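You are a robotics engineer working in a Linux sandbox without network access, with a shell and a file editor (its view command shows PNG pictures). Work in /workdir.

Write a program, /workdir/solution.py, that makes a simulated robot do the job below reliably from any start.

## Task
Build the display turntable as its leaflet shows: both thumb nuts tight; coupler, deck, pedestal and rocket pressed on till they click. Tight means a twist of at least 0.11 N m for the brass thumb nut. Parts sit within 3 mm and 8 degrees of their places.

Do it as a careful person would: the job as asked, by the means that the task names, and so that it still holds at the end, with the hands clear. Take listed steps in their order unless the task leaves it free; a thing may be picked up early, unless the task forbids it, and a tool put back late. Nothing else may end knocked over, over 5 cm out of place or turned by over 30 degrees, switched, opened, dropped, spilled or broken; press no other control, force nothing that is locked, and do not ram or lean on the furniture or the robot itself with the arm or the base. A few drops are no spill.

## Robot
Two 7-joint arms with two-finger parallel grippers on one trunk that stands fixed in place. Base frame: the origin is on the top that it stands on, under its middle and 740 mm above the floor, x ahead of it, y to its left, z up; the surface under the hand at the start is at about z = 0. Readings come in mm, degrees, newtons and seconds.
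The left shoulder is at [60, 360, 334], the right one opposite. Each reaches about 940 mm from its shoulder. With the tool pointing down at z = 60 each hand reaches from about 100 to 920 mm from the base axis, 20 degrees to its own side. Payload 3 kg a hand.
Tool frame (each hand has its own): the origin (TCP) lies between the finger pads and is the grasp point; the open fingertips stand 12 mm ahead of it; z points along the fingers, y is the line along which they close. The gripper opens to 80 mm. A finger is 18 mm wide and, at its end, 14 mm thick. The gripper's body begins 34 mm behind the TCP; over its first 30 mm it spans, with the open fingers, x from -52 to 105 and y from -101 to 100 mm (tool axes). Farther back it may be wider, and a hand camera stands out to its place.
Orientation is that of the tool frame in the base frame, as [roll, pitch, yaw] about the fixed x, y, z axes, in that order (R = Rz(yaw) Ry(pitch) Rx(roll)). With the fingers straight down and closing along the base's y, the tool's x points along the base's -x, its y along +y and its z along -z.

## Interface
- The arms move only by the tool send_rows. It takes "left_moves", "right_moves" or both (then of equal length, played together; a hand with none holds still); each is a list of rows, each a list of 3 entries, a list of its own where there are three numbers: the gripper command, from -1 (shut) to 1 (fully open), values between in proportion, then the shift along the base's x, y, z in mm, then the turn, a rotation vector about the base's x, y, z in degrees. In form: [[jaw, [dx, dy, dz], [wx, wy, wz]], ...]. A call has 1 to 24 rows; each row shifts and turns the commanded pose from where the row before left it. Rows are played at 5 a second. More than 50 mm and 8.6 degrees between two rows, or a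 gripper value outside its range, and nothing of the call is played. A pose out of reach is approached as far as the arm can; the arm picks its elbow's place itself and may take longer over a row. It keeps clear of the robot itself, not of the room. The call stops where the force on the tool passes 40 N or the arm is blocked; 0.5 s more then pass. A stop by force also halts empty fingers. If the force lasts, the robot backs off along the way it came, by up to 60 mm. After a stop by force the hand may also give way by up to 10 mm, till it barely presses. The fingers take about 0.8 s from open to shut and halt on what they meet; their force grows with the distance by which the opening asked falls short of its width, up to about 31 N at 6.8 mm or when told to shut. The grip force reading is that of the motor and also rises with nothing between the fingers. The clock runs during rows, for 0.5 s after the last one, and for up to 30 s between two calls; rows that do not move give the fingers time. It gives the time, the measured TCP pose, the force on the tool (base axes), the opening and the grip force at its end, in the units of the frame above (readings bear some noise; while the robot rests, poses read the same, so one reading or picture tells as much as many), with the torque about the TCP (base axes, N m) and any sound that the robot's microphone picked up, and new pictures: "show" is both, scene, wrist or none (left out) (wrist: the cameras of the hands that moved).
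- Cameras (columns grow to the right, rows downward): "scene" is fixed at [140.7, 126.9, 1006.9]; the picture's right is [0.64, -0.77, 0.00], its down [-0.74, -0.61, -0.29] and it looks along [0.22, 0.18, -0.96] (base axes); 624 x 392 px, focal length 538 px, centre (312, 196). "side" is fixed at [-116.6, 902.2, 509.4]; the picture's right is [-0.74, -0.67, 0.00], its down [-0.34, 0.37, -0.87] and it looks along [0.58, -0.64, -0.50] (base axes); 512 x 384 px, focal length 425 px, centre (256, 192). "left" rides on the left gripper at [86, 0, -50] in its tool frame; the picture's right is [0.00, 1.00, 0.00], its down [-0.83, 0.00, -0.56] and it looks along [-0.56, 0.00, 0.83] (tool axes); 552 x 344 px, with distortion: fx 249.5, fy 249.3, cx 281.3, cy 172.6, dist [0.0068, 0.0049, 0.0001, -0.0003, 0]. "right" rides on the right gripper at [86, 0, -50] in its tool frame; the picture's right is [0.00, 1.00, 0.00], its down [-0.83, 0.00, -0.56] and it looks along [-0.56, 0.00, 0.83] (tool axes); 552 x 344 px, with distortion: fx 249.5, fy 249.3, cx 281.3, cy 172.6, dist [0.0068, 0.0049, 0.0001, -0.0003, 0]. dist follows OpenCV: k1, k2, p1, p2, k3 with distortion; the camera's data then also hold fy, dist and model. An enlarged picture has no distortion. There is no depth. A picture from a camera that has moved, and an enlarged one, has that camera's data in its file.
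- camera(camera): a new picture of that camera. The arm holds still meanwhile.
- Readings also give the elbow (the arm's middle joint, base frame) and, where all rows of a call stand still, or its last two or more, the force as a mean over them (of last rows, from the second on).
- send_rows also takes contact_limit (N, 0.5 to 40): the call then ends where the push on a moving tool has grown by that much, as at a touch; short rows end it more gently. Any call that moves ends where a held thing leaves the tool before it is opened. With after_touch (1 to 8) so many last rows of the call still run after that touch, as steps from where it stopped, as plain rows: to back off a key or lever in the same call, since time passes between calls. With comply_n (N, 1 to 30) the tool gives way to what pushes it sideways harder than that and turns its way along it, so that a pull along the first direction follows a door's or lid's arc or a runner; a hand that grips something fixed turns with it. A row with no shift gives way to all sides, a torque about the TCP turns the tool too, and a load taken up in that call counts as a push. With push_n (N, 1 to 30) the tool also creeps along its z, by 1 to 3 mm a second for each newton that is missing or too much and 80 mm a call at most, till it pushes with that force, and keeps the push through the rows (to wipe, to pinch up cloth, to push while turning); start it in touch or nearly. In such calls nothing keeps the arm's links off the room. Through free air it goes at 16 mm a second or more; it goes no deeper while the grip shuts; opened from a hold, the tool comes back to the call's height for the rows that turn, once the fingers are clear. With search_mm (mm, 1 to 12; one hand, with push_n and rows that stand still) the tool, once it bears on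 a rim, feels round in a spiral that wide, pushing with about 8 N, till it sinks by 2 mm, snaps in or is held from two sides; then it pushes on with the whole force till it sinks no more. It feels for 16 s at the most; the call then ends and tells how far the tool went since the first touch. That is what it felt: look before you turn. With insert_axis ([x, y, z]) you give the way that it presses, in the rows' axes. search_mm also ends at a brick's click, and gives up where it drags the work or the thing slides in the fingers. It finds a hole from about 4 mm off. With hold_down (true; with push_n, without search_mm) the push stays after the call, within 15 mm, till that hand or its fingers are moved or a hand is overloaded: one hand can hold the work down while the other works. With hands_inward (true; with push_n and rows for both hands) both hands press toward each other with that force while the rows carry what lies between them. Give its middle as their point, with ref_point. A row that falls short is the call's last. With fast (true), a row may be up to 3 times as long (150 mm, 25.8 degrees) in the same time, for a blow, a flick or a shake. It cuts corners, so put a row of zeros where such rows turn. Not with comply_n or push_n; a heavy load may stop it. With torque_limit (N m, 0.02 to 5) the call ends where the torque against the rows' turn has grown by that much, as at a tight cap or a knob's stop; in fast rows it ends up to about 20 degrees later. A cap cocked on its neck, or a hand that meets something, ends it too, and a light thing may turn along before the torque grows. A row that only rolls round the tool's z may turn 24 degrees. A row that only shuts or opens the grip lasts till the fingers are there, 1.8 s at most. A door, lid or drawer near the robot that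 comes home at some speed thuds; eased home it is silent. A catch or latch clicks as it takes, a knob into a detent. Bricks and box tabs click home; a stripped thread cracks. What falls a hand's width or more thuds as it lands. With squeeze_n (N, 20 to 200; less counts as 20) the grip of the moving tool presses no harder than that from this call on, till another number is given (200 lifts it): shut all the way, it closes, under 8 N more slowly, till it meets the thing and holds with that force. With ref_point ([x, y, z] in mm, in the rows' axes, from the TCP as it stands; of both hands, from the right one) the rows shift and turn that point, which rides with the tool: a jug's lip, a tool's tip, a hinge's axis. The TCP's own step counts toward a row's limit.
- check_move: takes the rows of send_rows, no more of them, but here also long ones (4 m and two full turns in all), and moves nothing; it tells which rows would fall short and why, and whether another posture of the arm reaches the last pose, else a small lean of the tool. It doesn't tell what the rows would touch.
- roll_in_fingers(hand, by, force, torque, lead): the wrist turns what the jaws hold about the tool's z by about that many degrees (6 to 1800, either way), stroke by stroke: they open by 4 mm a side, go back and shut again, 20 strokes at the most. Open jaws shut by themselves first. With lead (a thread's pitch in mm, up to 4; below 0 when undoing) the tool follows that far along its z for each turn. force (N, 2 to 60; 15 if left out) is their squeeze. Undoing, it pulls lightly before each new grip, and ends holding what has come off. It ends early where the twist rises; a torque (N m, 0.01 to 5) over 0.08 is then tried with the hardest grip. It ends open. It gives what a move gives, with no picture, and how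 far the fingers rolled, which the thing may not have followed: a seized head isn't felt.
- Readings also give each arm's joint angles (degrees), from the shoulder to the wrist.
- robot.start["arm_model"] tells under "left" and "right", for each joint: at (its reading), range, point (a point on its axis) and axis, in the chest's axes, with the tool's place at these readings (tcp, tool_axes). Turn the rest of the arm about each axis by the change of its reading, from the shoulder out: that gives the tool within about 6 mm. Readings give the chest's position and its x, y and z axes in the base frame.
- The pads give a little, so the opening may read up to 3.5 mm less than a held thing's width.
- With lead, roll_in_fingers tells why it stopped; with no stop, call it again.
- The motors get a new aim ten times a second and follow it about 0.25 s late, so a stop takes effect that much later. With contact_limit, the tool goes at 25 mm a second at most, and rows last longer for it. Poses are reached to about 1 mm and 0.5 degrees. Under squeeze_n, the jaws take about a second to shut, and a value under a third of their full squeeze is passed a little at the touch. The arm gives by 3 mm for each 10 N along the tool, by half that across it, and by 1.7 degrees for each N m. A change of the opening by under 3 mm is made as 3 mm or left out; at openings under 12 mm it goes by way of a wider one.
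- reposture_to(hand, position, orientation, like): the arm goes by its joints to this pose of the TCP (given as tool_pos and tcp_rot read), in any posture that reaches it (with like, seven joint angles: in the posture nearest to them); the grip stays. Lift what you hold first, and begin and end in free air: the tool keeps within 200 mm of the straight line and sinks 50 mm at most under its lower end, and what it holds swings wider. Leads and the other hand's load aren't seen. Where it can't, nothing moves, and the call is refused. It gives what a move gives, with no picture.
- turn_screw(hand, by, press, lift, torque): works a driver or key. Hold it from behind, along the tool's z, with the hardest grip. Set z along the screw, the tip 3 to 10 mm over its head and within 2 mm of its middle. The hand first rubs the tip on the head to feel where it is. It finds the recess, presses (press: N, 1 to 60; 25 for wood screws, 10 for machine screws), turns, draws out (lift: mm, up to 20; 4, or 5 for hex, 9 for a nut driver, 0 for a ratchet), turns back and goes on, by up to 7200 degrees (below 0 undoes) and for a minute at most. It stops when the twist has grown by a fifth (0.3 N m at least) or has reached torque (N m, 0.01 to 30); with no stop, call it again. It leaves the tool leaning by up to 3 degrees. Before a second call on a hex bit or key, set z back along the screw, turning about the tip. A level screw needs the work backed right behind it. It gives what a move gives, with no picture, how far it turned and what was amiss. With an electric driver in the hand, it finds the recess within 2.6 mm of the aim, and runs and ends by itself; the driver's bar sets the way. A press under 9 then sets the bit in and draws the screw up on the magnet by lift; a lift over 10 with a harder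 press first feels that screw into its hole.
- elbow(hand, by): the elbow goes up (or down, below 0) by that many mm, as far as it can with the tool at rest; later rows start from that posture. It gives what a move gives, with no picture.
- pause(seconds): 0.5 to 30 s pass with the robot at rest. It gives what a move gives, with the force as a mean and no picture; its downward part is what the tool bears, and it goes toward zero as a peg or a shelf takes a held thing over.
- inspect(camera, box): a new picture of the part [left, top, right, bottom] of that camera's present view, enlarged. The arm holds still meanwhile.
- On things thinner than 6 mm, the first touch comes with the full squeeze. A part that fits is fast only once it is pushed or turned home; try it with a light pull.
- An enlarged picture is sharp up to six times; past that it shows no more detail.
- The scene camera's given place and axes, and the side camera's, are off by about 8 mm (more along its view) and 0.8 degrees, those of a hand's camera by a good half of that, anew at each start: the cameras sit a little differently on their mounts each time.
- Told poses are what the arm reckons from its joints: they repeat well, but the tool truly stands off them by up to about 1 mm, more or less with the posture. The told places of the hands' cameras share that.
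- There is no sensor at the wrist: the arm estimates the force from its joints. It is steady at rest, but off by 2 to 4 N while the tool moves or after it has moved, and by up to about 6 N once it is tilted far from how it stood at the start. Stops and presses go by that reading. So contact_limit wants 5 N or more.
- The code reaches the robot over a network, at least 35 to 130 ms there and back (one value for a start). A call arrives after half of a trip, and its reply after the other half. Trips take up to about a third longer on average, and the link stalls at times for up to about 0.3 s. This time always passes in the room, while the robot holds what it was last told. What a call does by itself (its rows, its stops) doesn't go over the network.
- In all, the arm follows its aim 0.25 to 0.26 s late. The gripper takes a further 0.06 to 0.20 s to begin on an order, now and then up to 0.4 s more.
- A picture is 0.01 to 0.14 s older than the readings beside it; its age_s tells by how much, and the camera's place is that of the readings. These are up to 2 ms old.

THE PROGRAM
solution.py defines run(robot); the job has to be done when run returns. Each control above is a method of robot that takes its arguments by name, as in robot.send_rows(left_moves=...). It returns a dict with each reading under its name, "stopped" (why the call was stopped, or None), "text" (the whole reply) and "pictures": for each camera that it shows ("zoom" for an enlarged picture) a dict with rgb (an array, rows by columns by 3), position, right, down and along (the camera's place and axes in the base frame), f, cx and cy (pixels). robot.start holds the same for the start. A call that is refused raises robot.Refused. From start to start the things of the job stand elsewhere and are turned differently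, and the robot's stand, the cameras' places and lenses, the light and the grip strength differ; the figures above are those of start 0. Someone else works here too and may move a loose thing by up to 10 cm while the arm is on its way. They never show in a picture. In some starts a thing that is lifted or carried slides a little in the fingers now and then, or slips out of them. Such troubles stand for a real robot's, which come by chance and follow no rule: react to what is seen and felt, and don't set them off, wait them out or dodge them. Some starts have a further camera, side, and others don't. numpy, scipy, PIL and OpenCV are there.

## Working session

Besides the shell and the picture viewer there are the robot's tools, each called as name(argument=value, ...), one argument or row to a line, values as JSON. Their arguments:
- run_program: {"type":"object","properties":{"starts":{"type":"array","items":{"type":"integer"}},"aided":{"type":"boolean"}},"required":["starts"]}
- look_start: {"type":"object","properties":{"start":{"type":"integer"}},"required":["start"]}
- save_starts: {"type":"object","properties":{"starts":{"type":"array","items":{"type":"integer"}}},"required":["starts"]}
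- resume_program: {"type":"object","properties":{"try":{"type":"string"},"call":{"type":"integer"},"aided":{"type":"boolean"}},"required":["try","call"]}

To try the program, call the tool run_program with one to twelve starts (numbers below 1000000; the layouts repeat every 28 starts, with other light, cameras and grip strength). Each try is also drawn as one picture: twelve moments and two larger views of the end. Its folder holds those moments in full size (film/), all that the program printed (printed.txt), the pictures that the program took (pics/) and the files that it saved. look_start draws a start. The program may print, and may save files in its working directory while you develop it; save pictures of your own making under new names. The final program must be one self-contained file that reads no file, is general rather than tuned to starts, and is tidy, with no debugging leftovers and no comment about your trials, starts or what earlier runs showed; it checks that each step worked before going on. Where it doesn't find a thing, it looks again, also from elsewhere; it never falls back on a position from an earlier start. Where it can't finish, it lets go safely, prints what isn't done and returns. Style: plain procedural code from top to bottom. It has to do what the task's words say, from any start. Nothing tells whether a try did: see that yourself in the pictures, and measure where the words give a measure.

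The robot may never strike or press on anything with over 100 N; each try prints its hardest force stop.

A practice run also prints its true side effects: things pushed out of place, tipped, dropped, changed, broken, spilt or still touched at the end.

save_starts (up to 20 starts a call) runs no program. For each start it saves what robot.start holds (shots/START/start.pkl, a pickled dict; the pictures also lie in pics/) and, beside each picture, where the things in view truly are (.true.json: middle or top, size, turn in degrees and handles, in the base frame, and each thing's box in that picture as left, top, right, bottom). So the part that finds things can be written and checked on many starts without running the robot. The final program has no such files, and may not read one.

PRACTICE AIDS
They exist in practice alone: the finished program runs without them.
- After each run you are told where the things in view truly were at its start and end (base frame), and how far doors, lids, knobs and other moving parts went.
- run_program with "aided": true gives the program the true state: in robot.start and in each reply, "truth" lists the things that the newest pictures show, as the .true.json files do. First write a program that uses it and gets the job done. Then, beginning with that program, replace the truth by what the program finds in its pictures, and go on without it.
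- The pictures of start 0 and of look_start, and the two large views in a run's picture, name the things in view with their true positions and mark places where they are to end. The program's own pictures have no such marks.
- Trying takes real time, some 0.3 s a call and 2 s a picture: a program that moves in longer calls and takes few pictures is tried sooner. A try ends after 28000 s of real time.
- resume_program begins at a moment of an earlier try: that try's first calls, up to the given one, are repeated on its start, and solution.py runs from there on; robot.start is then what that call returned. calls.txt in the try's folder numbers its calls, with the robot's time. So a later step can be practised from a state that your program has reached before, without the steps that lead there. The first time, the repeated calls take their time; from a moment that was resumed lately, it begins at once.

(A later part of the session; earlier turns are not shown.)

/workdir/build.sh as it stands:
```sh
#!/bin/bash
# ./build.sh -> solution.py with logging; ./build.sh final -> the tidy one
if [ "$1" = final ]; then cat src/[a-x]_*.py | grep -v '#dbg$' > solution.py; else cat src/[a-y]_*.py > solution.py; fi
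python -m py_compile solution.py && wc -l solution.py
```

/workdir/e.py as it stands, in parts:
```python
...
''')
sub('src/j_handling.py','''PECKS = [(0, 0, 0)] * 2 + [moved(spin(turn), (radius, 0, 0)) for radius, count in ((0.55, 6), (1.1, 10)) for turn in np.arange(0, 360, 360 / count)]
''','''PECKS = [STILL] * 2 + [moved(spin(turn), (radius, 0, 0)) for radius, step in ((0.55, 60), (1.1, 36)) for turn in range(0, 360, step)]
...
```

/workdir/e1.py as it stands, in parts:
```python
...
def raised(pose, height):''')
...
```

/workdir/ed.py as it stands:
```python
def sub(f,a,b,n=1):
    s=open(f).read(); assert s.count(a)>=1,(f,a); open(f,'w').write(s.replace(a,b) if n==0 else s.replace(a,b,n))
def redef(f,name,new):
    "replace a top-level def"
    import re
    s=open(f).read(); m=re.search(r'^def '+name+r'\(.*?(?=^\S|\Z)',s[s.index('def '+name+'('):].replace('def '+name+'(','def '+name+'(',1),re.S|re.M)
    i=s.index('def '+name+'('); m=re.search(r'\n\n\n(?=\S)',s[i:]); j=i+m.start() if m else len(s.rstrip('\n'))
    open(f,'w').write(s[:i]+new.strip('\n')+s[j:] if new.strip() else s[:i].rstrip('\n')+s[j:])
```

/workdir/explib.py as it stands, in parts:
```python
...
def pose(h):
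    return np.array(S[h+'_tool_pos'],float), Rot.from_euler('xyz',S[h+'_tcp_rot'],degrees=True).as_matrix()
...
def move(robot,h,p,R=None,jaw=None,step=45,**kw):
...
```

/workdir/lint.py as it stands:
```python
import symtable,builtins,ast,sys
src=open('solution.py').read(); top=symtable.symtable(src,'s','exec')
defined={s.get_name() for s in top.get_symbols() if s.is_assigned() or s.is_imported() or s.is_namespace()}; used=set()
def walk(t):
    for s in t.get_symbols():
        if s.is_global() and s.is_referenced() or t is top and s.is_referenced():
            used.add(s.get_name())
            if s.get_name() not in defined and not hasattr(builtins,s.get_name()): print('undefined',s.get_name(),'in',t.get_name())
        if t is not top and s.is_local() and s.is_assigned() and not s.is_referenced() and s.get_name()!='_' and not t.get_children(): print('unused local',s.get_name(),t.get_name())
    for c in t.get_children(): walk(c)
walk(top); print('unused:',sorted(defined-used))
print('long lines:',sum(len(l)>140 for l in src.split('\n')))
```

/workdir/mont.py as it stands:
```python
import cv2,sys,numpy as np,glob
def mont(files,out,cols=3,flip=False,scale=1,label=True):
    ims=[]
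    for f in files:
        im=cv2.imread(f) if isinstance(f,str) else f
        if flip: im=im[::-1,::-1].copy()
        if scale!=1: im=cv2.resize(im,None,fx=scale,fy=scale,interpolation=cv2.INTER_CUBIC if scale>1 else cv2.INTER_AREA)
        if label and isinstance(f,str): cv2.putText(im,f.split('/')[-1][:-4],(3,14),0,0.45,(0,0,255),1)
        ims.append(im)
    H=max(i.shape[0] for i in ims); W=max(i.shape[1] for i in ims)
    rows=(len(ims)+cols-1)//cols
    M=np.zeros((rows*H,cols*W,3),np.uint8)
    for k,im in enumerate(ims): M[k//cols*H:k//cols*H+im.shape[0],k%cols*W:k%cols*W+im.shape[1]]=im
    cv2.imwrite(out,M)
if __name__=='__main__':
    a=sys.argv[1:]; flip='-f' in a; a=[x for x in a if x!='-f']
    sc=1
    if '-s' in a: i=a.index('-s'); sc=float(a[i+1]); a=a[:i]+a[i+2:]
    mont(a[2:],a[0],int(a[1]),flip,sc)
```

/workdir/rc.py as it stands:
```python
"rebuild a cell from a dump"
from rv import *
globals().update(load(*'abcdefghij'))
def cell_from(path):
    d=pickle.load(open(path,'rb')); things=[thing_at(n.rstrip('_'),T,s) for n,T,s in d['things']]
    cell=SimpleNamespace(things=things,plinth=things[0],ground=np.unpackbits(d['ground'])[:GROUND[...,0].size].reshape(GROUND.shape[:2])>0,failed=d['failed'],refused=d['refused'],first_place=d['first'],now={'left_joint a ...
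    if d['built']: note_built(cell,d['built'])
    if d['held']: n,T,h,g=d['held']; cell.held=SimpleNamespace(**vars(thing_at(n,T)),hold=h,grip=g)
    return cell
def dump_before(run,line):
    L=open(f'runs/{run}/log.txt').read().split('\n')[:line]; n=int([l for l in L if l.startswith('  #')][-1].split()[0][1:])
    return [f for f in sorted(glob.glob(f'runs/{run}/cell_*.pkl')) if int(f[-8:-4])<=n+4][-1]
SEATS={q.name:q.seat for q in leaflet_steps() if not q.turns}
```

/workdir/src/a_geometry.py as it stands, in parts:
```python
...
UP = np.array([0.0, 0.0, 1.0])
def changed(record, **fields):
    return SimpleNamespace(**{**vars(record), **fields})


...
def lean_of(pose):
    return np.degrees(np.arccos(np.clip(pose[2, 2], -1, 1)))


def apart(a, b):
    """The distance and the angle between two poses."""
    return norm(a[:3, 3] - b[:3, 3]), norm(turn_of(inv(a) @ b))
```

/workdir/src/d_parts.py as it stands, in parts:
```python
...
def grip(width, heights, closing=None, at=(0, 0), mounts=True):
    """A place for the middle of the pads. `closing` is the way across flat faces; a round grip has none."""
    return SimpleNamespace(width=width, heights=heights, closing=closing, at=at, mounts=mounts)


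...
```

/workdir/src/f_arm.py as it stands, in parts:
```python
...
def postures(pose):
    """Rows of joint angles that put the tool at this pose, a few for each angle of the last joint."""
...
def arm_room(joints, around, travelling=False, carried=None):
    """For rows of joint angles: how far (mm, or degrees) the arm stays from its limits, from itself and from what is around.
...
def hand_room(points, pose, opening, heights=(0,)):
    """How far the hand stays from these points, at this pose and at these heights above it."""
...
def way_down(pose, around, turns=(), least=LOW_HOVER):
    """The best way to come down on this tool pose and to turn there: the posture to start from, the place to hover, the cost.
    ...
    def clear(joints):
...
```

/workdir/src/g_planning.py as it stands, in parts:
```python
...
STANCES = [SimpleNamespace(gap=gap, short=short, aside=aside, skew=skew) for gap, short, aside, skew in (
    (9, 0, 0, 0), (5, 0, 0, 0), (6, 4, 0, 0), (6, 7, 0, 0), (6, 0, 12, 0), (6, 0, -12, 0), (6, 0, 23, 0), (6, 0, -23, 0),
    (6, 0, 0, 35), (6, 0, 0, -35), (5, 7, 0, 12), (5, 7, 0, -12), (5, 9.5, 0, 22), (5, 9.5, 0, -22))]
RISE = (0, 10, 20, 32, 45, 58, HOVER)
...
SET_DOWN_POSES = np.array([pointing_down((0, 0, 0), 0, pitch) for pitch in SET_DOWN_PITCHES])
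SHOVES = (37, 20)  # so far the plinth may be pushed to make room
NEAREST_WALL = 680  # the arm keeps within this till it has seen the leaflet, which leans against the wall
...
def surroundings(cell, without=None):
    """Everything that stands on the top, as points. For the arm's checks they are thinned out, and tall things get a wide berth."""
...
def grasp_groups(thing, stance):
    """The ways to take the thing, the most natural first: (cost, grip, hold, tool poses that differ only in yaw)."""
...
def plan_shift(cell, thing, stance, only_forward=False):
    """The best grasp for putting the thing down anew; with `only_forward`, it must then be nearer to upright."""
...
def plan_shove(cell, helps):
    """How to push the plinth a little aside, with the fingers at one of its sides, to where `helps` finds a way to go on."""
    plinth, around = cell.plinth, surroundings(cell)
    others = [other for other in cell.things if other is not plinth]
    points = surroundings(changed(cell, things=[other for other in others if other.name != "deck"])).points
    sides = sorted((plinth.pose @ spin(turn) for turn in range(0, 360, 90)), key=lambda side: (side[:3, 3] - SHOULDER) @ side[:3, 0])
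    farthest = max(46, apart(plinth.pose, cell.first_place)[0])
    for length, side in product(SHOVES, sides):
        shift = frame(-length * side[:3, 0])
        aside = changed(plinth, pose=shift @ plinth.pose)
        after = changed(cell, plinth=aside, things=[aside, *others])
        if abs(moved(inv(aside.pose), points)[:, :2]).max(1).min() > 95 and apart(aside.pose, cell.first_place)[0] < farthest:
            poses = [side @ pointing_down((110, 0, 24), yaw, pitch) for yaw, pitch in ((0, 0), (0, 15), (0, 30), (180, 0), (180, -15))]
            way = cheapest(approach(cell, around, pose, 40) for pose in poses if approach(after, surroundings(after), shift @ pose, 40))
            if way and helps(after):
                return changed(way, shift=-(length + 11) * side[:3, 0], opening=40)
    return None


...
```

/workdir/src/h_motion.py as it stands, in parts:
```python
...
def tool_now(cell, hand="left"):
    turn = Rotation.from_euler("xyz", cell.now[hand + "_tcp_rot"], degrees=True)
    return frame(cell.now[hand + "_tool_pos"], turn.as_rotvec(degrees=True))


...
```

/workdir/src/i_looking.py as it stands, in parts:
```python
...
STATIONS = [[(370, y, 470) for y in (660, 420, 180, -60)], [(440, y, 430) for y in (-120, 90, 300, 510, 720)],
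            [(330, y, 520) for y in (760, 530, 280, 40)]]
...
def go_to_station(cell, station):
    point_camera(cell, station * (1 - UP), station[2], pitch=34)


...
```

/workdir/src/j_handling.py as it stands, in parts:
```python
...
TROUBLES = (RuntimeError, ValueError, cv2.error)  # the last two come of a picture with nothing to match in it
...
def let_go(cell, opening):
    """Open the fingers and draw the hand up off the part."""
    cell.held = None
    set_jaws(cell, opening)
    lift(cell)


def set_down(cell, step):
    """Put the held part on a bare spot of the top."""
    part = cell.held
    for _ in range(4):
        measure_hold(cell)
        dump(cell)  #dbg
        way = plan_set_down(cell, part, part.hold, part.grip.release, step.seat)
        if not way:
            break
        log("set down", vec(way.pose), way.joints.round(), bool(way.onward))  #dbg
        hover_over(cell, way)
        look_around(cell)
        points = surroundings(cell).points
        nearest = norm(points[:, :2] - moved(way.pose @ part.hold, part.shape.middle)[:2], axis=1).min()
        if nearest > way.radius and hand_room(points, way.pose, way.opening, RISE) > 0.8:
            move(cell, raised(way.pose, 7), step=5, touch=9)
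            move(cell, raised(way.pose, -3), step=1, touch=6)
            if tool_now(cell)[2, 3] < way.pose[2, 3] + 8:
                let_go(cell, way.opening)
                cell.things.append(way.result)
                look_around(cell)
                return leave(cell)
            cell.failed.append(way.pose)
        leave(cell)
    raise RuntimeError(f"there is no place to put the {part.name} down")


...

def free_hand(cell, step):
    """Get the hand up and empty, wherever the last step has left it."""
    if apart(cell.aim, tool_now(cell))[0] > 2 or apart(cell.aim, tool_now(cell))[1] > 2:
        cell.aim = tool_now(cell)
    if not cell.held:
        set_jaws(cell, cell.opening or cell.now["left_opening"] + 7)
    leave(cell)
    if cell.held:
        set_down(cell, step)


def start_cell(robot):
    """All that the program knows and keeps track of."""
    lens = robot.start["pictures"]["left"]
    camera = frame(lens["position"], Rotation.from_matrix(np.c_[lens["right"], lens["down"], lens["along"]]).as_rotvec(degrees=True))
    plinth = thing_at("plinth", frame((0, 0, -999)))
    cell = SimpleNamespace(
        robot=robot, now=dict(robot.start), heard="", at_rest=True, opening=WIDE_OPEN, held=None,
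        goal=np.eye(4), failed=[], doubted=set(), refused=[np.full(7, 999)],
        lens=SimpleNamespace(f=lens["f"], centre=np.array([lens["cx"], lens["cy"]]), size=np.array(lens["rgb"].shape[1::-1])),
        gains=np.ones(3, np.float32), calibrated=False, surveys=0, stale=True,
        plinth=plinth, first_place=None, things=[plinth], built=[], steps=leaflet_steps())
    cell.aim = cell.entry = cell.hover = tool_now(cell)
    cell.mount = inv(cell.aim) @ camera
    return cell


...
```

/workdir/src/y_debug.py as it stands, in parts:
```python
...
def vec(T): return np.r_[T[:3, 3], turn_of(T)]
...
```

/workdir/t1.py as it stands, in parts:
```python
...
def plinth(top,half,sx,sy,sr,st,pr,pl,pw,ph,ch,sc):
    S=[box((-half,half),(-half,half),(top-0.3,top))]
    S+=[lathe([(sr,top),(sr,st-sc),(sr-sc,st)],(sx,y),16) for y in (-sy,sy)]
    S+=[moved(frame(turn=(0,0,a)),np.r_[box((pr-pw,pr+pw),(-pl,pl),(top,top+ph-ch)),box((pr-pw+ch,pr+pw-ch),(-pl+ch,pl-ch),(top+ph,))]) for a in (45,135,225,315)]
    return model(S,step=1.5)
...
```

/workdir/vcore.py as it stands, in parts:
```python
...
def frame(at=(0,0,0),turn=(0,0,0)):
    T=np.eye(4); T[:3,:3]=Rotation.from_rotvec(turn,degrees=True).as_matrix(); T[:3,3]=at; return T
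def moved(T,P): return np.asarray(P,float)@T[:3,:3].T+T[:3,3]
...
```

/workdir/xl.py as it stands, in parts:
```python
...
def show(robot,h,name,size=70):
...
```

```bash
cd /workdir; sed -n '768,815p' runs/050_start442/log.txt | grep -v 'off aim' | cut -c1-260; ls runs/050_start442/dbg_06[4-9]*jpg runs/050_start470/dbg*hold*.jpg | head -30; grep -n -v '^  #' runs/050_start470/log.txt | grep -v -E '^[0-9]+:(track|sharpen|gap|twist|leaflets|fingers|level| +off|new)' | awk '/===== post/{p=1} p' | cut -c1-200 | head -14
```

```text
plan (241, False, array([ 172.14,  309.42,   27.75,  -24.49, -118.03,  -14.14]), array([ 26., -13.,  -3., 166.,  -0.,  87.,   1.])) post [160.64 314.41  20.51] lean 0 yaw -1 sure 0.49 
  #656 t1071.3 r1510 send1 [303.1, 159.4, 209.1] [-180.0, -10.0, 179.9] F[2.0, -0.7, 1.2] w30.1 g0.1 
  #657 t1072.9 r1511 repo0 [172.0, 309.6, 174.9] [180.0, -59.7, 156.7] F[-0.5, -0.7, 1.9] w30.1 g0.1 dq 0 dp [-0.14  0.18 -0.1 ] q[ 26. -13.  -2. 166.   0.  87.   1.] like[ 26. -13.  -3. 166.  -0.  87.   1.] 
  #658 t1074.0 r1511 send3 [171.8, 309.3, 97.8] [179.9, -60.2, 156.8] F[-0.1, -0.6, 3.5] w30.1 g0.0 
  #659 t1075.2 r1512 send1 [171.7, 309.4, 97.8] [179.9, -60.1, 156.8] F[-0.4, -0.6, 3.2] w80.0 g0.1 
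close 0.77 post [158.47 313.82  20.51] lean 0 yaw -1 sure 0.61 T?
  #663 t1079.1 r1517 send1 [171.7, 309.4, 97.8] [179.9, -60.1, 156.8] F[-0.6, -0.7, 3.1] w29.8 g0.0 
  #664 t1081.0 r1518 send7{'contact_limit': 12} [170.0, 308.8, 67.5] [179.9, -60.2, 156.8] F[-1.0, -0.5, 2.1] w29.8 g0.0 
  #665 t1083.3 r1519 send9{'contact_limit': 9} [170.5, 308.6, 27.7] [179.9, -60.1, 156.8] F[-0.7, -0.8, 2.3] w29.8 g0.1 
  #666 t1084.3 r1520 send1 [170.5, 308.6, 27.7] [179.9, -60.1, 156.8] F[-0.7, -0.6, 2.5] w13.3 g30.9 
  #667 t1085.4 r1522 send3 [170.4, 308.6, 39.9] [179.9, -59.3, 156.8] F[1.7, -1.8, -18.2] w13.6 g31.1 
  #668 t1086.6 r1523 send3 [170.6, 308.7, 101.9] [179.9, -60.0, 156.9] F[3.9, -3.6, -0.6] w13.3 g31.2 
  #669 t1087.9 r1525 send4 [171.6, 309.8, 175.6] [179.9, -60.0, 156.3] F[0.3, -0.7, 1.2] w13.3 g31.3 
hold post [-4.81 -1.6   4.22 -2.69  4.95 -0.13] 0.36
set down [ 334.03   -5.14   25.21 -139.43  -45.3   -72.58] [ 74.  11.  -4. 135. -56.  69. -35.] True
  #672 t1091.9 r1531 repo0 [333.8, -5.3, 174.7] [180.0, -55.2, 36.0] F[1.9, 0.0, 1.4] w13.3 g31.1 dq 2 dp [-0.23 -0.16 -0.3 ] q[ 73.  12.  -2. 135. -57.  69. -34.] like[ 74.  11.  -4. 135. -56.  69. -35.] 
  #673 t1093.1 r1532 send3 [334.5, -5.3, 94.6] [179.9, -55.2, 36.2] F[0.8, -1.8, 1.2] w13.3 g31.3 
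  #676 t1098.9 r1541 send13{'contact_limit': 9} [334.3, -4.8, 33.3] [180.0, -55.2, 36.1] F[-0.8, -1.5, 3.3] w13.3 g30.7 
  #677 t1100.1 r1542 send11{'contact_limit': 6} [334.1, -4.9, 33.3] [-180.0, -55.1, 36.1] F[0.2, -1.6, 0.7] w13.3 g31.0 stopped in row 3 (left hand): the force on the tool changed by as much as was asked; the commanded pose now lies on the row's line, as far a
  #678 t1101.2 r1543 send3 [334.2, -5.0, 49.2] [179.9, -55.1, 36.2] F[0.6, -0.1, -0.6] w13.3 g31.0 
  #679 t1102.4 r1545 send3 [334.2, -4.7, 95.2] [179.9, -55.1, 36.1] F[0.4, -0.2, -0.4] w13.3 g31.1 
  #680 t1103.7 r1546 send4 [334.2, -5.2, 174.6] [-179.9, -55.0, 35.9] F[0.7, -0.3, 0.5] w13.3 g31.0 
hold post [ 0.1  -0.06  1.41  0.06  0.88  0.29] 0.31
set down [ 334.42   -4.88   24.06 -140.25  -45.57  -71.46] [ 73.  11.  -3. 135. -56.  68. -35.] True
  #683 t1106.4 r1551 repo0 [334.7, -5.2, 174.9] [179.9, -53.8, 36.0] F[1.5, -1.5, 0.2] w13.3 g30.7 dq 3 dp [ 0.28 -0.32 -0.1 ] q[ 70.  11.   0. 135. -57.  68. -35.] like[ 73.  11.  -3. 135. -56.  68. -35.] 
  #684 t1107.6 r1552 send3 [334.5, -5.4, 93.6] [-180.0, -54.0, 36.1] F[0.5, -0.1, 0.7] w13.3 g31.0 
  #687 t1113.4 r1560 send13{'contact_limit': 9} [334.1, -5.2, 33.4] [-180.0, -54.0, 36.0] F[0.5, 0.0, 2.2] w13.3 g31.3 stopped in row 13 (left hand): the force on the tool changed by as much as was asked; the commanded pose now lies on the row's line, as far a
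  #688 t1114.7 r1561 send13{'contact_limit': 6} [334.0, -5.4, 33.4] [-180.0, -54.0, 36.0] F[0.1, -0.8, 1.3] w13.3 g31.4 stopped in row 3 (left hand): the force on the tool changed by as much as was asked; the commanded pose now lies on the row's line, as far a
  #689 t1115.8 r1562 send3 [334.9, -4.8, 49.1] [-180.0, -53.9, 36.1] F[0.9, -1.7, 0.7] w13.3 g31.2 
  #690 t1117.0 r1564 send3 [334.5, -4.3, 94.4] [-179.9, -53.9, 36.1] F[0.3, 0.5, -0.4] w13.3 g31.1 
  #691 t1118.5 r1566 send5 [335.1, -4.0, 175.5] [-179.9, -53.9, 36.1] F[1.9, -0.6, -0.9] w13.3 g31.7 
runs/050_start442/dbg_0655_plinth.jpg
runs/050_start442/dbg_0661_around.jpg
runs/050_start442/dbg_0662_close.jpg
runs/050_start442/dbg_0671_hold.jpg
runs/050_start442/dbg_0675_around.jpg
runs/050_start442/dbg_0682_hold.jpg
runs/050_start442/dbg_0686_around.jpg
runs/050_start442/dbg_0693_hold.jpg
runs/050_start442/dbg_0697_around.jpg
runs/050_start470/dbg_0050_hold.jpg
runs/050_start470/dbg_0055_hold.jpg
runs/050_start470/dbg_0062_hold.jpg
runs/050_start470/dbg_0096_hold.jpg
runs/050_start470/dbg_0101_hold.jpg
runs/050_start470/dbg_0135_hold.jpg
runs/050_start470/dbg_0140_hold.jpg
runs/050_start470/dbg_0147_hold.jpg
runs/050_start470/dbg_0177_hold.jpg
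runs/050_start470/dbg_0182_hold.jpg
runs/050_start470/dbg_0271_hold.jpg
runs/050_start470/dbg_0276_hold.jpg
runs/050_start470/dbg_0283_hold.jpg
runs/050_start470/dbg_0669_hold.jpg
runs/050_start470/dbg_0722_hold.jpg
runs/050_start470/dbg_0727_hold.jpg
runs/050_start470/dbg_0757_hold.jpg
runs/050_start470/dbg_0762_hold.jpg
runs/050_start470/dbg_0793_hold.jpg
runs/050_start470/dbg_0798_hold.jpg
runs/050_start470/dbg_0828_hold.jpg
709:===== post False 996.0
714:study 0.81 post [159.8  313.24  20.51] lean 0 yaw -2 sure 0.61 T?
715:make room [ 344.56  300.14   24.09  116.53 -121.69   15.34] [ -2.08 -47.96  -0.  ]
743:plinth [337.84 151.43   0.21   0.     0.   -92.08] [0.7, 0.71, 0.71, 0.93] T?
744:plan (243, False, array([ 171.28,  308.22,   27.75,  -24.66, -118.01,  -14.24]), array([ 27., -13.,  -3., 166.,   0.,  87.,   1.])) post [159.8  313.24  20.51] lean 0 yaw -2 sure 0.61 
750:close 0.82 post [159.2  313.66  20.51] lean 0 yaw -2 sure 0.66 T?
763:hold post [-7.3   1.52  1.1   1.1   2.01 -0.16] 0.37
764:set down [ 352.02  -70.9    27.43  -74.78 -102.93  -41.45] [ 61.  44.  -1.  80. -10. 113. -11.] True
778:lost post [352.75 -53.06  20.51] lean 0 yaw -72 sure 0.02 T?
789:plinth [337.86 151.53   0.33   0.     0.   -92.15] [0.7, 0.71, 0.71, 0.93] T?
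800:stock ['coupler:0.65', 'deck:0.73', 'leaflet:1.00', 'pedestal:0.66', 'plinth:1.00', 'post:0.40', 'post:0.50', 'post:0.51', 'post:0.53', 'rack:0.81', 'rocket:0.65']
801:plan (42, True, array([456.74, 236.32,  29.5 ,  -9.39, 179.76,   0.  ]), array([ 18.,  -6.,  -0., 153.,  -0.,  33.,  23.])) post [456.74 236.32  20.51] lean 0 yaw 6 sure 0.51 
807:close 0.87 post [456.66 235.39  20.51] lean 0 yaw 4 sure 0.62 T?
820:mount [ 384.11  101.68   56.63   65.76 -167.56   -0.  ] [ 36.  -6.   3. 153.   1.  33.  81.] 18
```

```bash
cd /workdir; python mont.py v/m.png 2 runs/050_start442/dbg_0662_close.jpg runs/050_start442/dbg_0671_hold.jpg runs/050_start470/dbg_0669_hold.jpg runs/049_start414/dbg_0*hold.jpg 2>/dev/null; ls runs/049_start414/dbg_0*hold.jpg | sed -n 10,20p; python mont.py v/m.png 2 runs/050_start442/dbg_0662_close.jpg runs/050_start442/dbg_0671_hold.jpg runs/050_start470/dbg_0669_hold.jpg runs/050_start442/dbg_0675_around.jpg
```

```text
runs/049_start414/dbg_0239_hold.jpg
runs/049_start414/dbg_0244_hold.jpg
runs/049_start414/dbg_0274_hold.jpg
runs/049_start414/dbg_0279_hold.jpg
runs/049_start414/dbg_0713_hold.jpg
runs/049_start414/dbg_0745_hold.jpg
runs/049_start414/dbg_0750_hold.jpg
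runs/049_start414/dbg_0757_hold.jpg
runs/049_start414/dbg_0795_hold.jpg
runs/049_start414/dbg_0800_hold.jpg
runs/049_start414/dbg_0832_hold.jpg
```

View /workdir/v/m.png

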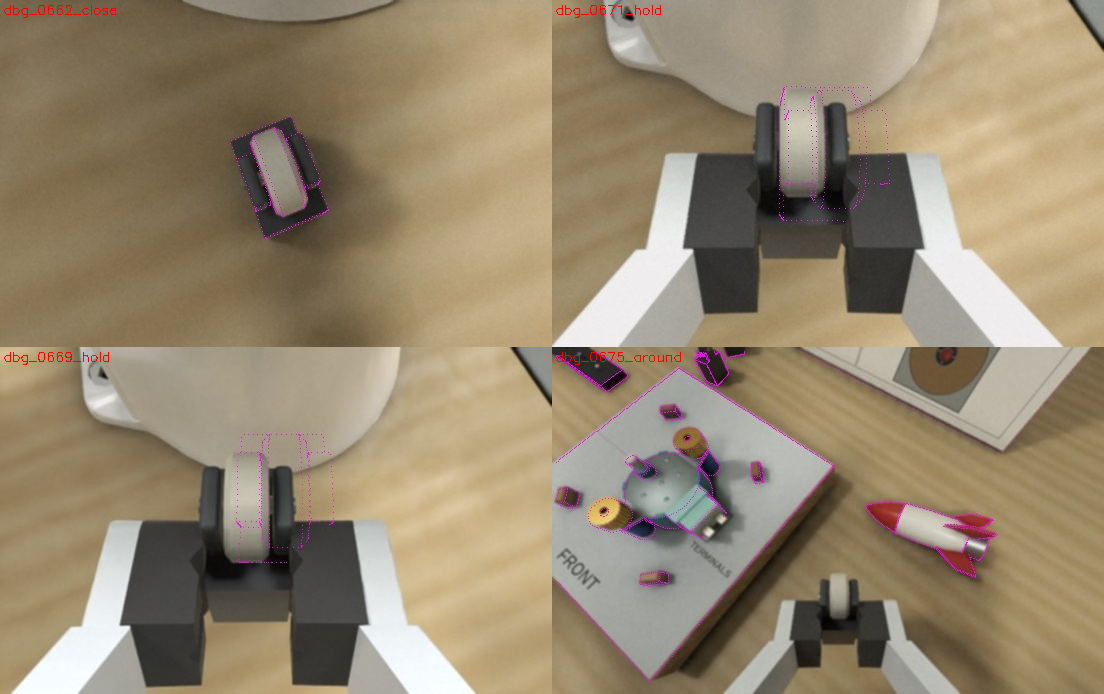

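```bash
cd /workdir; export OMP_NUM_THREADS=1 OPENBLAS_NUM_THREADS=1; python - <<'E'
from ed import *
redef('src/g_planning.py','hold_at','''
def hold_at(pose, place, thing):
    """The thing's pose in the tool frame once the fingers have shut on it from this tool pose: square to them, and in their middle."""
    hold = inv(pose) @ frame(pose[:3, 3], place.stance.skew * UP) @ frame(-pose[:3, 3]) @ thing.pose
    return frame((0, -moved(hold, (*place.at, place.heights[0]))[1], 0)) @ hold
''')
E
grep -A12 '^close 0.82 post \[159' runs/050_start470/log.txt | grep -v 'off aim' | cut -c1-150; grep -A12 '^close 0.62 post \[159' runs/049_start414/log.txt | grep -v 'off aim' | cut -c1-150
cat > t56.py <<'E'
from rc import *
cell=cell_from('runs/050_start386/cell_0536.pkl')
th=[t for t in cell.things if t.name=='post' and t.pose[0,3]<200][0]
print([show(t) for t in cell.things])
around=surroundings(cell,th); empty=surroundings(changed(cell,things=[t for t in cell.things if t is not cell.plinth]),th)
for k in (10,11,12,13):
  for cost,place,hold,poses in grasp_groups(th,STANCES[k]):
    for p in poses:
        w=way_down(p,changed(empty,opening=place.opening))
        if w:
            j=postures(p); a=changed(around,opening=place.opening)
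            print(k,place.width,round(cost),vec(p).round()[:3],round(180-lean_of(p)),'hand',hand_room(around.points,p,place.opening,RISE).round(1),'arm',arm_room(j,a).max().round(1),'empty',arm_room(j,changed(empty,opening=place.opening)).max().round(1),bool(way_down(p,a)))
P0=cell.plinth.pose.copy()
for d in (30,37,41,45,50,55,60):
    for k in (0,1):
        ax=P0[:3,k]*(1 if k==0 else 1); cell.plinth.pose=frame(d*ax)@P0
        print(d,(d*ax).round(),bool(plan_shift(cell,th,STANCES[13])),round(apart(cell.plinth.pose,cell.first_place)[0]))
E
python t56.py
```

```text
close 0.82 post [159.2  313.66  20.51] lean 0 yaw -2 sure 0.66 T?
  #661 t1104.0 r1506 send1 [171.1, 308.0, 97.4] [179.9, -60.0, 156.5] F[1.9, -0.9, 2.8] w30.2 g0.1 
  #662 t1106.1 r1508 send7{'contact_limit': 12} [170.8, 308.7, 67.6] [179.9, -60.0, 156.5] F[0.4, -0.9, 3.1] w30.2 g0.0 
  #663 t1108.5 r1509 send9{'contact_limit': 9} [170.8, 308.7, 28.0] [179.9, -60.0, 156.5] F[-1.0, -1.8, 2.1] w30.2 g0.0 
  #664 t1109.7 r1510 send1 [170.6, 308.9, 28.0] [179.9, -60.0, 156.6] F[-1.0, -1.7, 1.9] w13.4 g39.8 
  #665 t1111.0 r1512 send3 [170.9, 308.6, 39.8] [179.7, -59.2, 156.7] F[1.8, -2.6, -18.0] w13.4 g39.4 
  #666 t1112.2 r1513 send3 [171.4, 308.4, 102.3] [179.9, -59.9, 156.5] F[6.3, -3.8, -1.3] w13.2 g40.6 
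  #667 t1113.6 r1515 send4 [170.2, 309.5, 175.1] [179.9, -60.1, 156.6] F[0.7, -2.4, 2.0] w13.2 g40.1 
close 0.62 post [159.46 314.25  20.51] lean 0 yaw -181 sure 0.44 T?
  #705 t1211.0 r1682 send1 [171.7, 308.0, 97.5] [-179.9, -60.0, 156.7] F[-2.0, -0.9, 2.4] w30.5 g0.1 
  #706 t1213.0 r1684 send7{'contact_limit': 12} [171.2, 309.6, 67.5] [-179.9, -60.0, 156.8] F[-1.9, 0.3, 3.7] w30.5 g0.0 
  #707 t1215.4 r1685 send9{'contact_limit': 9} [171.2, 309.2, 27.7] [-179.9, -60.0, 156.8] F[-1.6, -0.2, 4.2] w30.5 g0.0 
  #708 t1216.5 r1686 send1 [171.2, 309.2, 27.7] [-179.9, -60.0, 156.8] F[-1.6, -0.1, 4.2] w13.5 g38.1 
  #709 t1217.7 r1687 send3 [170.8, 309.3, 44.2] [-179.9, -60.0, 156.8] F[-1.4, -1.0, 1.0] w13.5 g38.1 
  #710 t1218.8 r1689 send3 [171.0, 309.2, 98.0] [-179.9, -60.0, 156.8] F[-1.8, 0.7, 1.3] w13.5 g37.6 
  #711 t1220.2 r1691 send4 [171.4, 308.1, 175.5] [-179.8, -60.0, 156.7] F[-1.1, -0.7, 1.7] w13.5 g38.4 
['plinth [340. 188.  31.] lean0 s1.00', 'leaflet [632. 167. 133.] lean0 s1.00', 'rack [390. 375.   7.] lean0 s0.75', 'deck [152. -10.   9.] lean0 s0.65', 'pedestal [ 284. -103.   20.] lean0 s0.68', 'coupler [478. 461.  13.] lean0 s0.51', 'rocket [427. -17.  15.] lean102 s0.60', 'post [454. 368.  21.] lean0 s0.61', 'post [497. 247.  21.] lean0 s0.44', 'post [457. 236.  21.] lean0 s0.37', 'post [161. 315.  21.] lean0 s0.48']
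13 14 71 [173. 310.  28.] 60 hand 0.0 arm 3.8 empty 3.8 True
30 [ -4. -30.   0.] False 33
30 [30. -4.  0.] True 32
37 [ -5. -37.   0.] False 40
37 [37. -5.  0.] True 39
41 [ -5. -41.   0.] True 44
41 [41. -5.  0.] True 43
45 [ -6. -45.   0.] True 48
45 [45. -6.  0.] True 47
50 [ -6. -50.   0.] True 53
50 [50. -6.  0.] True 52
55 [ -7. -55.   0.] True 58
55 [55. -7.  0.] True 57
60 [ -7. -60.   0.] True 63
60 [60. -7.  0.] True 62
```

```bash
cd /workdir; export OMP_NUM_THREADS=1 OPENBLAS_NUM_THREADS=1; python - <<'E'
from ed import *
sub('src/g_planning.py','SHOVES = (37, 20)','SHOVES = (37, 20, 42)')
sub('src/g_planning.py','farthest = max(46,','farthest = max(47,')
f='src/j_handling.py'
sub(f,'''    """Put the held part on a bare spot of the top."""
    part = cell.held
    for _ in range(4):
''','''    """Put the held part on a bare spot of the top. If it touches too early at one spot after another, it hangs lower than it seems."""
    part = cell.held
    for early in (8, 14, 20, 26):
''')
sub(f,"if tool_now(cell)[2, 3] < way.pose[2, 3] + 8:","if tool_now(cell)[2, 3] < way.pose[2, 3] + early:")
sub(f,'''def start_cell(robot):''','''def withdraw(cell, step):
    """End with the hand empty and clear. A part for which no place is found is lowered where it is, till it touches."""
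    try:
        free_hand(cell, step)
    except TROUBLES as trouble:
        print(f"Trouble: {trouble}.")
    if cell.held:
        move(cell, raised(cell.aim, -cell.aim[2, 3]), step=5, touch=8)
        let_go(cell, cell.held.grip.release)
    go_to_station(cell, STATIONS[0][2])


def start_cell(robot):''')
sub(f,'''    try:
        free_hand(cell, step)
        go_to_station(cell, STATIONS[0][2])
    except TROUBLES as trouble:
        print(f"Trouble: {trouble}.")
    left''','''    try:
        withdraw(cell, step)
    except TROUBLES as trouble:
        print(f"Trouble: {trouble}.")
    left''')
E
./build.sh final; python lint.py | tail -2; ./build.sh; grep -E 'TROUBLE' -B14 runs/050_start393/log.txt | grep -v 'off aim' | cut -c1-190;  grep -E 'TROUBLE' -B10 runs/050_start400/log.txt runs/050_start470/log.txt -h | grep -v 'off aim' | cut -c1-190
```

```text
1995 solution.py
unused: ['falls_of', 'run']
long lines: 0
2074 solution.py
plan (89, True, array([285.02, 148.46,  17.  ,  90.  , 155.88,  -0.  ]), array([ 20.,  -5.,  23., 153.,   4.,  32., -20.])) deck [285.02 148.46   9.3 ] lean 0 yaw -0 sure 0.62 
  #861 t1408.0 r1847 send1 [454.3, 356.3, 185.8] [180.0, 0.4, -138.4] F[-2.6, -0.7, 0.8] w38.8 g0.0 
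  #862 t1411.3 r1849 repo0 [361.4, 76.4, 165.1] [179.7, -0.1, 119.8] F[-0.5, -0.2, 2.3] w38.8 g0.1 dq 1 dp [-0.13 -0.14  0.1 ] q[ 20.  -6.  24. 153.   4.  32. -20.] like[ 20.  -5.  23. 153. 
  #863 t1413.0 r1850 send5 [285.2, 148.8, 87.1] [179.8, 0.0, 119.9] F[-0.1, 0.4, -0.5] w38.8 g0.0 
  #864 t1414.4 r1851 send1 [285.1, 148.8, 86.9] [179.8, -0.1, 120.0] F[0.7, 1.2, -0.2] w79.8 g0.1 
close 0.64 deck [285.57 149.52   9.3 ] lean 0 yaw -0 sure 0.60 T?
  #868 t1417.8 r1853 send1 [285.1, 148.8, 86.8] [179.8, -0.1, 120.0] F[0.7, 1.3, -0.2] w38.8 g0.0 
  #869 t1419.8 r1855 send7{'contact_limit': 12} [285.6, 150.0, 57.2] [179.8, -0.1, 119.9] F[0.6, 0.7, 1.7] w38.8 g0.1 
  #870 t1422.2 r1856 send9{'contact_limit': 9} [286.5, 150.4, 17.2] [179.8, 0.0, 120.0] F[-0.6, -0.8, 0.8] w38.8 g0.0 
  #871 t1423.3 r1856 send1 [286.4, 150.4, 17.2] [179.8, 0.0, 120.0] F[-0.5, -0.7, 0.8] w0.0 g24.2 
  #872 t1424.7 r1857 send1 [286.4, 150.4, 17.2] [179.8, 0.0, 120.0] F[-0.7, -0.7, 1.0] w39.1 g0.0 
TROUBLE the fingers have not closed on the deck as they should
  #184 t249.1 r284 send1 [488.0, 371.8, 85.5] [180.0, -0.1, 30.0] F[-0.1, -2.4, 0.8] w79.6 g0.0 
close 0.67 nut [488.07 371.52   6.35] lean 0 yaw 0 sure 0.62 T?
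  #188 t254.2 r290 send1 [488.0, 371.8, 86.2] [180.0, -0.1, 30.0] F[1.4, -2.6, -0.1] w27.5 g0.1 
  #189 t256.2 r292 send7{'contact_limit': 12} [488.4, 371.2, 55.9] [180.0, -0.1, 30.0] F[0.4, -3.5, 1.1] w27.5 g0.0 
  #190 t258.6 r293 send9{'contact_limit': 9} [488.2, 371.2, 15.7] [-179.9, -0.1, 30.0] F[-0.3, -2.0, -0.4] w27.5 g0.0 
  #191 t259.6 r294 send1 [488.2, 371.2, 15.7] [-179.9, -0.1, 30.0] F[-0.3, -2.0, -0.5] w0.0 g19.2 
  #192 t260.8 r294 send1 [488.2, 371.2, 15.7] [-179.9, -0.1, 30.0] F[-0.3, -2.0, -0.4] w27.0 g0.0 
TROUBLE the fingers have not closed on the nut as they should
--
plan (162, False, array([ 179.88,  400.41,   20.01,   -9.18, -124.73,   -4.78]), array([ 11., -19., -16., 169., -13.,  85.,  -2.])) post [170.12 401.85  20.51] lean 0 yaw 82 sure 0.76 
  #609 t1000.9 r1369 send1 [190.5, 541.7, 150.7] [-180.0, 25.0, 80.2] F[-0.1, -2.1, -1.1] w25.7 g0.1 
  #610 t1006.4 r1372 repo0 [179.7, 400.0, 175.1] [179.8, -55.1, 171.6] F[0.1, -1.6, -0.4] w25.7 g0.1 dq 0 dp [-0.18 -0.41  0.1 ] q[ 11. -19. -16. 169. -13.  85.  -2.] like[ 11. -19. -16. 169
  #611 t1007.5 r1373 send3 [179.3, 399.8, 90.2] [179.8, -55.3, 171.6] F[-0.2, -1.8, 0.3] w25.7 g0.0 
close 0.73 post [168.86 401.9   20.51] lean 0 yaw 82 sure 0.55 T?
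  #615 t1011.5 r1377 send7{'contact_limit': 12} [179.2, 400.0, 75.4] [179.8, -55.1, 171.6] F[-0.7, -2.2, 0.5] w25.7 g0.0 left hand out of reach, approached as far as the arm can: row 5 (row 
  #616 t1012.7 r1378 send12{'contact_limit': 9} [179.3, 399.9, 70.2] [179.8, -55.1, 171.6] F[0.5, -1.8, -1.1] w25.7 g0.0 left hand out of reach, approached as far as the arm can: row 3 (row 
TROUBLE something is in the way of the fingers at the post
--
  #198 t262.8 r301 send1 [476.4, 328.5, 85.8] [179.9, -0.2, 165.0] F[2.2, -1.4, -1.3] w79.5 g0.0 
close 0.67 nut [476.76 328.44   6.35] lean 0 yaw 0 sure 0.65 T?
  #202 t267.3 r307 send1 [476.4, 328.5, 85.7] [179.9, -0.2, 165.0] F[2.3, -1.4, -1.4] w27.4 g0.2 
  #203 t269.3 r309 send7{'contact_limit': 12} [477.0, 328.2, 56.3] [-180.0, -0.2, 165.0] F[0.8, -0.4, 0.0] w27.4 g0.0 
  #204 t271.7 r310 send9{'contact_limit': 9} [477.1, 328.5, 16.3] [-180.0, -0.2, 165.0] F[1.6, -2.3, 0.2] w27.4 g0.0 
  #205 t273.0 r311 send1 [477.1, 328.5, 16.3] [179.9, -0.2, 165.0] F[1.5, -2.3, 0.2] w0.0 g28.5 
  #206 t274.4 r311 send1 [477.1, 328.5, 16.3] [179.9, -0.2, 165.0] F[1.5, -2.3, 0.2] w26.9 g0.1 
TROUBLE the fingers have not closed on the nut as they should
```

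run_program(
  starts=[386,442,498,526],
)

```text
start 386: the program ran to its end; ended at 1539 s after 1005 calls; force stops 1, the hardest at 40 N; side effects: none; picture: runs/051_start386/film.png
truly, at the start (base frame, mm): square turntable plinth middle [339.0, 192.0, 28.0], turned -88.0 degrees; teal gear motor middle [304.0, 415.0, 18.0], turned 15.0 degrees; nylon spacer middle [501.0, 212.0, 10.0], turned -48.0 degrees; nylon spacer middle [342.0, 332.0, 10.0], turned -166.0 degrees; roller post middle [160.0, 313.0, 21.0], turned 178.0 degrees; roller post middle [457.0, 235.0, 21.0], turned 3.0 degrees; roller post middle [497.0, 248.0, 21.0], turned 141.0 degrees; roller post middle [454.0, 369.0, 21.0], turned 165.0 degrees; brass thumb nut middle [477.0, 328.0, 7.0], turned -48.0 degrees; brass thumb nut middle [491.0, 140.0, 7.0], turned -98.0 degrees; cross coupler middle [479.0, 463.0, 13.0], turned -93.0 degrees; round card deck middle [155.0, -8.0, 10.0], turned 86.0 degrees; round pedestal middle [285.0, -101.0, 21.0], turned 23.0 degrees; model rocket middle [429.0, -14.0, 15.0], turned 99.0 degrees; wiring chart middle [634.0, -520.0, 133.0], turned -90.0 degrees; pin rack middle [390.0, 375.0, 7.0], turned -90.0 degrees
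truly, at the end (base frame, mm): square turntable plinth middle [338.0, 153.0, 28.0], turned -93.0 degrees; teal gear motor middle [336.0, 127.0, 46.0], turned -93.0 degrees; nylon spacer middle [369.0, 137.0, 37.0], turned -68.0 degrees; nylon spacer middle [305.0, 141.0, 37.0], turned -19.0 degrees; roller post middle [288.0, 107.0, 48.0], turned -48.0 degrees; roller post middle [388.0, 198.0, 48.0], turned -47.0 degrees; roller post middle [383.0, 102.0, 48.0], turned 43.0 degrees; roller post middle [292.0, 203.0, 48.0], turned -138.0 degrees; brass thumb nut middle [306.0, 140.0, 55.0], turned -59.0 degrees; brass thumb nut middle [368.0, 137.0, 55.0], turned -122.0 degrees; cross coupler middle [338.0, 152.0, 68.0], turned 177.0 degrees; round card deck middle [338.0, 152.0, 79.0], turned 98.0 degrees; round pedestal middle [338.0, 152.0, 93.0], turned 35.0 degrees; model rocket middle [338.0, 152.0, 146.0], turned -3.0 degrees; turntable leaflet middle [634.0, 170.0, 133.0], turned -90.0 degrees; motor test rig middle [350.0, -520.0, 30.0], turned -90.0 degrees
The turntable is built.

start 442: the program ran to its end; ended at 1558 s after 1036 calls; force stops 0; side effects: none; picture: runs/051_start442/film.png
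truly, at the start (base frame, mm): square turntable plinth middle [339.0, 192.0, 28.0], turned -88.0 degrees; teal gear motor middle [304.0, 415.0, 18.0], turned 15.0 degrees; nylon spacer middle [501.0, 212.0, 10.0], turned -48.0 degrees; nylon spacer middle [342.0, 332.0, 10.0], turned -166.0 degrees; roller post middle [160.0, 313.0, 21.0], turned 178.0 degrees; roller post middle [457.0, 235.0, 21.0], turned 3.0 degrees; roller post middle [497.0, 248.0, 21.0], turned 141.0 degrees; roller post middle [454.0, 369.0, 21.0], turned 165.0 degrees; brass thumb nut middle [477.0, 328.0, 7.0], turned -48.0 degrees; brass thumb nut middle [491.0, 140.0, 7.0], turned -98.0 degrees; cross coupler middle [479.0, 463.0, 13.0], turned -93.0 degrees; round card deck middle [155.0, -8.0, 10.0], turned 86.0 degrees; round pedestal middle [285.0, -101.0, 21.0], turned 23.0 degrees; model rocket middle [429.0, -14.0, 15.0], turned 99.0 degrees; wiring chart middle [634.0, -520.0, 133.0], turned -90.0 degrees; white banana plug middle [482.0, -318.0, 6.0], turned 0.0 degrees
truly, at the end (base frame, mm): square turntable plinth middle [339.0, 154.0, 28.0], turned -90.0 degrees; teal gear motor middle [339.0, 129.0, 46.0], turned -90.0 degrees; nylon spacer middle [370.0, 140.0, 37.0], turned -64.0 degrees; nylon spacer middle [307.0, 140.0, 37.0], turned -15.0 degrees; roller post middle [292.0, 106.0, 48.0], turned -45.0 degrees; roller post middle [387.0, 106.0, 48.0], turned 45.0 degrees; roller post middle [290.0, 202.0, 48.0], turned -135.0 degrees; roller post middle [387.0, 202.0, 48.0], turned 135.0 degrees; brass thumb nut middle [307.0, 140.0, 55.0], turned -48.0 degrees; brass thumb nut middle [370.0, 140.0, 55.0], turned -124.0 degrees; cross coupler middle [339.0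, 154.0, 68.0], turned -179.0 degrees; round card deck middle [339.0, 154.0, 79.0], turned 146.0 degrees; round pedestal middle [339.0, 154.0, 93.0], turned 54.0 degrees; model rocket middle [339.0, 154.0, 146.0], turned 1.0 degrees; turntable leaflet middle [634.0, 170.0, 133.0], turned -90.0 degrees; motor test rig middle [350.0, -520.0, 30.0], turned -90.0 degrees
The turntable is built.

start 498: the program ran to its end; ended at 1483 s after 1014 calls; force stops 0; side effects: none; picture: runs/051_start498/film.png
truly, at the start (base frame, mm): square turntable plinth middle [339.0, 192.0, 28.0], turned -88.0 degrees; teal gear motor middle [304.0, 415.0, 18.0], turned 15.0 degrees; nylon spacer middle [501.0, 212.0, 10.0], turned -48.0 degrees; nylon spacer middle [342.0, 332.0, 10.0], turned -166.0 degrees; roller post middle [160.0, 313.0, 21.0], turned 178.0 degrees; roller post middle [457.0, 235.0, 21.0], turned 3.0 degrees; roller post middle [497.0, 248.0, 21.0], turned 141.0 degrees; roller post middle [454.0, 369.0, 21.0], turned 165.0 degrees; brass thumb nut middle [477.0, 328.0, 7.0], turned -48.0 degrees; brass thumb nut middle [491.0, 140.0, 7.0], turned -98.0 degrees; cross coupler middle [479.0, 463.0, 13.0], turned -93.0 degrees; round card deck middle [155.0, -8.0, 10.0], turned 86.0 degrees; round pedestal middle [285.0, -101.0, 21.0], turned 23.0 degrees; model rocket middle [429.0, -14.0, 15.0], turned 99.0 degrees; wiring chart middle [634.0, -520.0, 133.0], turned -90.0 degrees; white patch lead middle [461.0, -222.0, 3.0]
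truly, at the end (base frame, mm): square turntable plinth middle [340.0, 152.0, 28.0], turned -89.0 degrees; teal gear motor middle [340.0, 126.0, 46.0], turned -89.0 degrees; nylon spacer middle [308.0, 138.0, 37.0], turned -34.0 degrees; nylon spacer middle [371.0, 138.0, 37.0], turned -53.0 degrees; roller post middle [387.0, 200.0, 48.0], turned 136.0 degrees; roller post middle [388.0, 104.0, 48.0], turned 45.0 degrees; roller post middle [291.0, 199.0, 48.0], turned -135.0 degrees; roller post middle [292.0, 103.0, 48.0], turned 136.0 degrees; brass thumb nut middle [371.0, 138.0, 55.0], turned -83.0 degrees; brass thumb nut middle [308.0, 138.0, 55.0], turned -90.0 degrees; cross coupler middle [340.0, 152.0, 68.0], turned -180.0 degrees; round card deck middle [340.0, 152.0, 79.0], turned 162.0 degrees; round pedestal middle [340.0, 152.0, 93.0], turned 38.0 degrees; model rocket middle [340.0, 152.0, 146.0], turned 2.0 degrees; turntable leaflet middle [634.0, 170.0, 133.0], turned -90.0 degrees; motor test rig middle [350.0, -520.0, 30.0], turned -90.0 degrees
The turntable is built.

start 526: the program ran to its end; ended at 1529 s after 1009 calls; force stops 0; side effects: none; picture: runs/051_start526/film.png
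truly, at the start (base frame, mm): square turntable plinth middle [339.0, 192.0, 28.0], turned -88.0 degrees; teal gear motor middle [304.0, 415.0, 18.0], turned 15.0 degrees; nylon spacer middle [501.0, 212.0, 10.0], turned -48.0 degrees; nylon spacer middle [342.0, 332.0, 10.0], turned -166.0 degrees; roller post middle [160.0, 313.0, 21.0], turned 178.0 degrees; roller post middle [457.0, 235.0, 21.0], turned 3.0 degrees; roller post middle [497.0, 248.0, 21.0], turned 141.0 degrees; roller post middle [454.0, 369.0, 21.0], turned 165.0 degrees; brass thumb nut middle [477.0, 328.0, 7.0], turned -48.0 degrees; brass thumb nut middle [491.0, 140.0, 7.0], turned -98.0 degrees; cross coupler middle [479.0, 463.0, 13.0], turned -93.0 degrees; round card deck middle [155.0, -8.0, 10.0], turned 86.0 degrees; round pedestal middle [285.0, -101.0, 21.0], turned 23.0 degrees; model rocket middle [429.0, -14.0, 15.0], turned 99.0 degrees; wiring chart middle [634.0, -520.0, 133.0], turned -90.0 degrees; pin rack middle [390.0, 375.0, 7.0], turned -90.0 degrees
truly, at the end (base frame, mm): square turntable plinth middle [336.0, 144.0, 28.0], turned -97.0 degrees; teal gear motor middle [333.0, 119.0, 46.0], turned -97.0 degrees; nylon spacer middle [365.0, 127.0, 37.0], turned -70.0 degrees; nylon spacer middle [303.0, 134.0, 37.0], turned -21.0 degrees; roller post middle [294.0, 197.0, 48.0], turned -142.0 degrees; roller post middle [378.0, 91.0, 48.0], turned 39.0 degrees; roller post middle [389.0, 186.0, 48.0], turned 128.0 degrees; roller post middle [283.0, 102.0, 48.0], turned 128.0 degrees; brass thumb nut middle [303.0, 134.0, 55.0], turned -61.0 degrees; brass thumb nut middle [366.0, 126.0, 55.0], turned -139.0 degrees; cross coupler middle [336.0, 144.0,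 68.0], turned -97.0 degrees; round card deck middle [336.0, 144.0, 79.0], turned -176.0 degrees; round pedestal middle [336.0, 144.0, 93.0], turned 46.0 degrees; model rocket middle [336.0, 144.0, 146.0], turned -8.0 degrees; turntable leaflet middle [634.0, 170.0, 133.0], turned -90.0 degrees; motor test rig middle [350.0, -520.0, 30.0], turned -90.0 degrees
The turntable is built.
```

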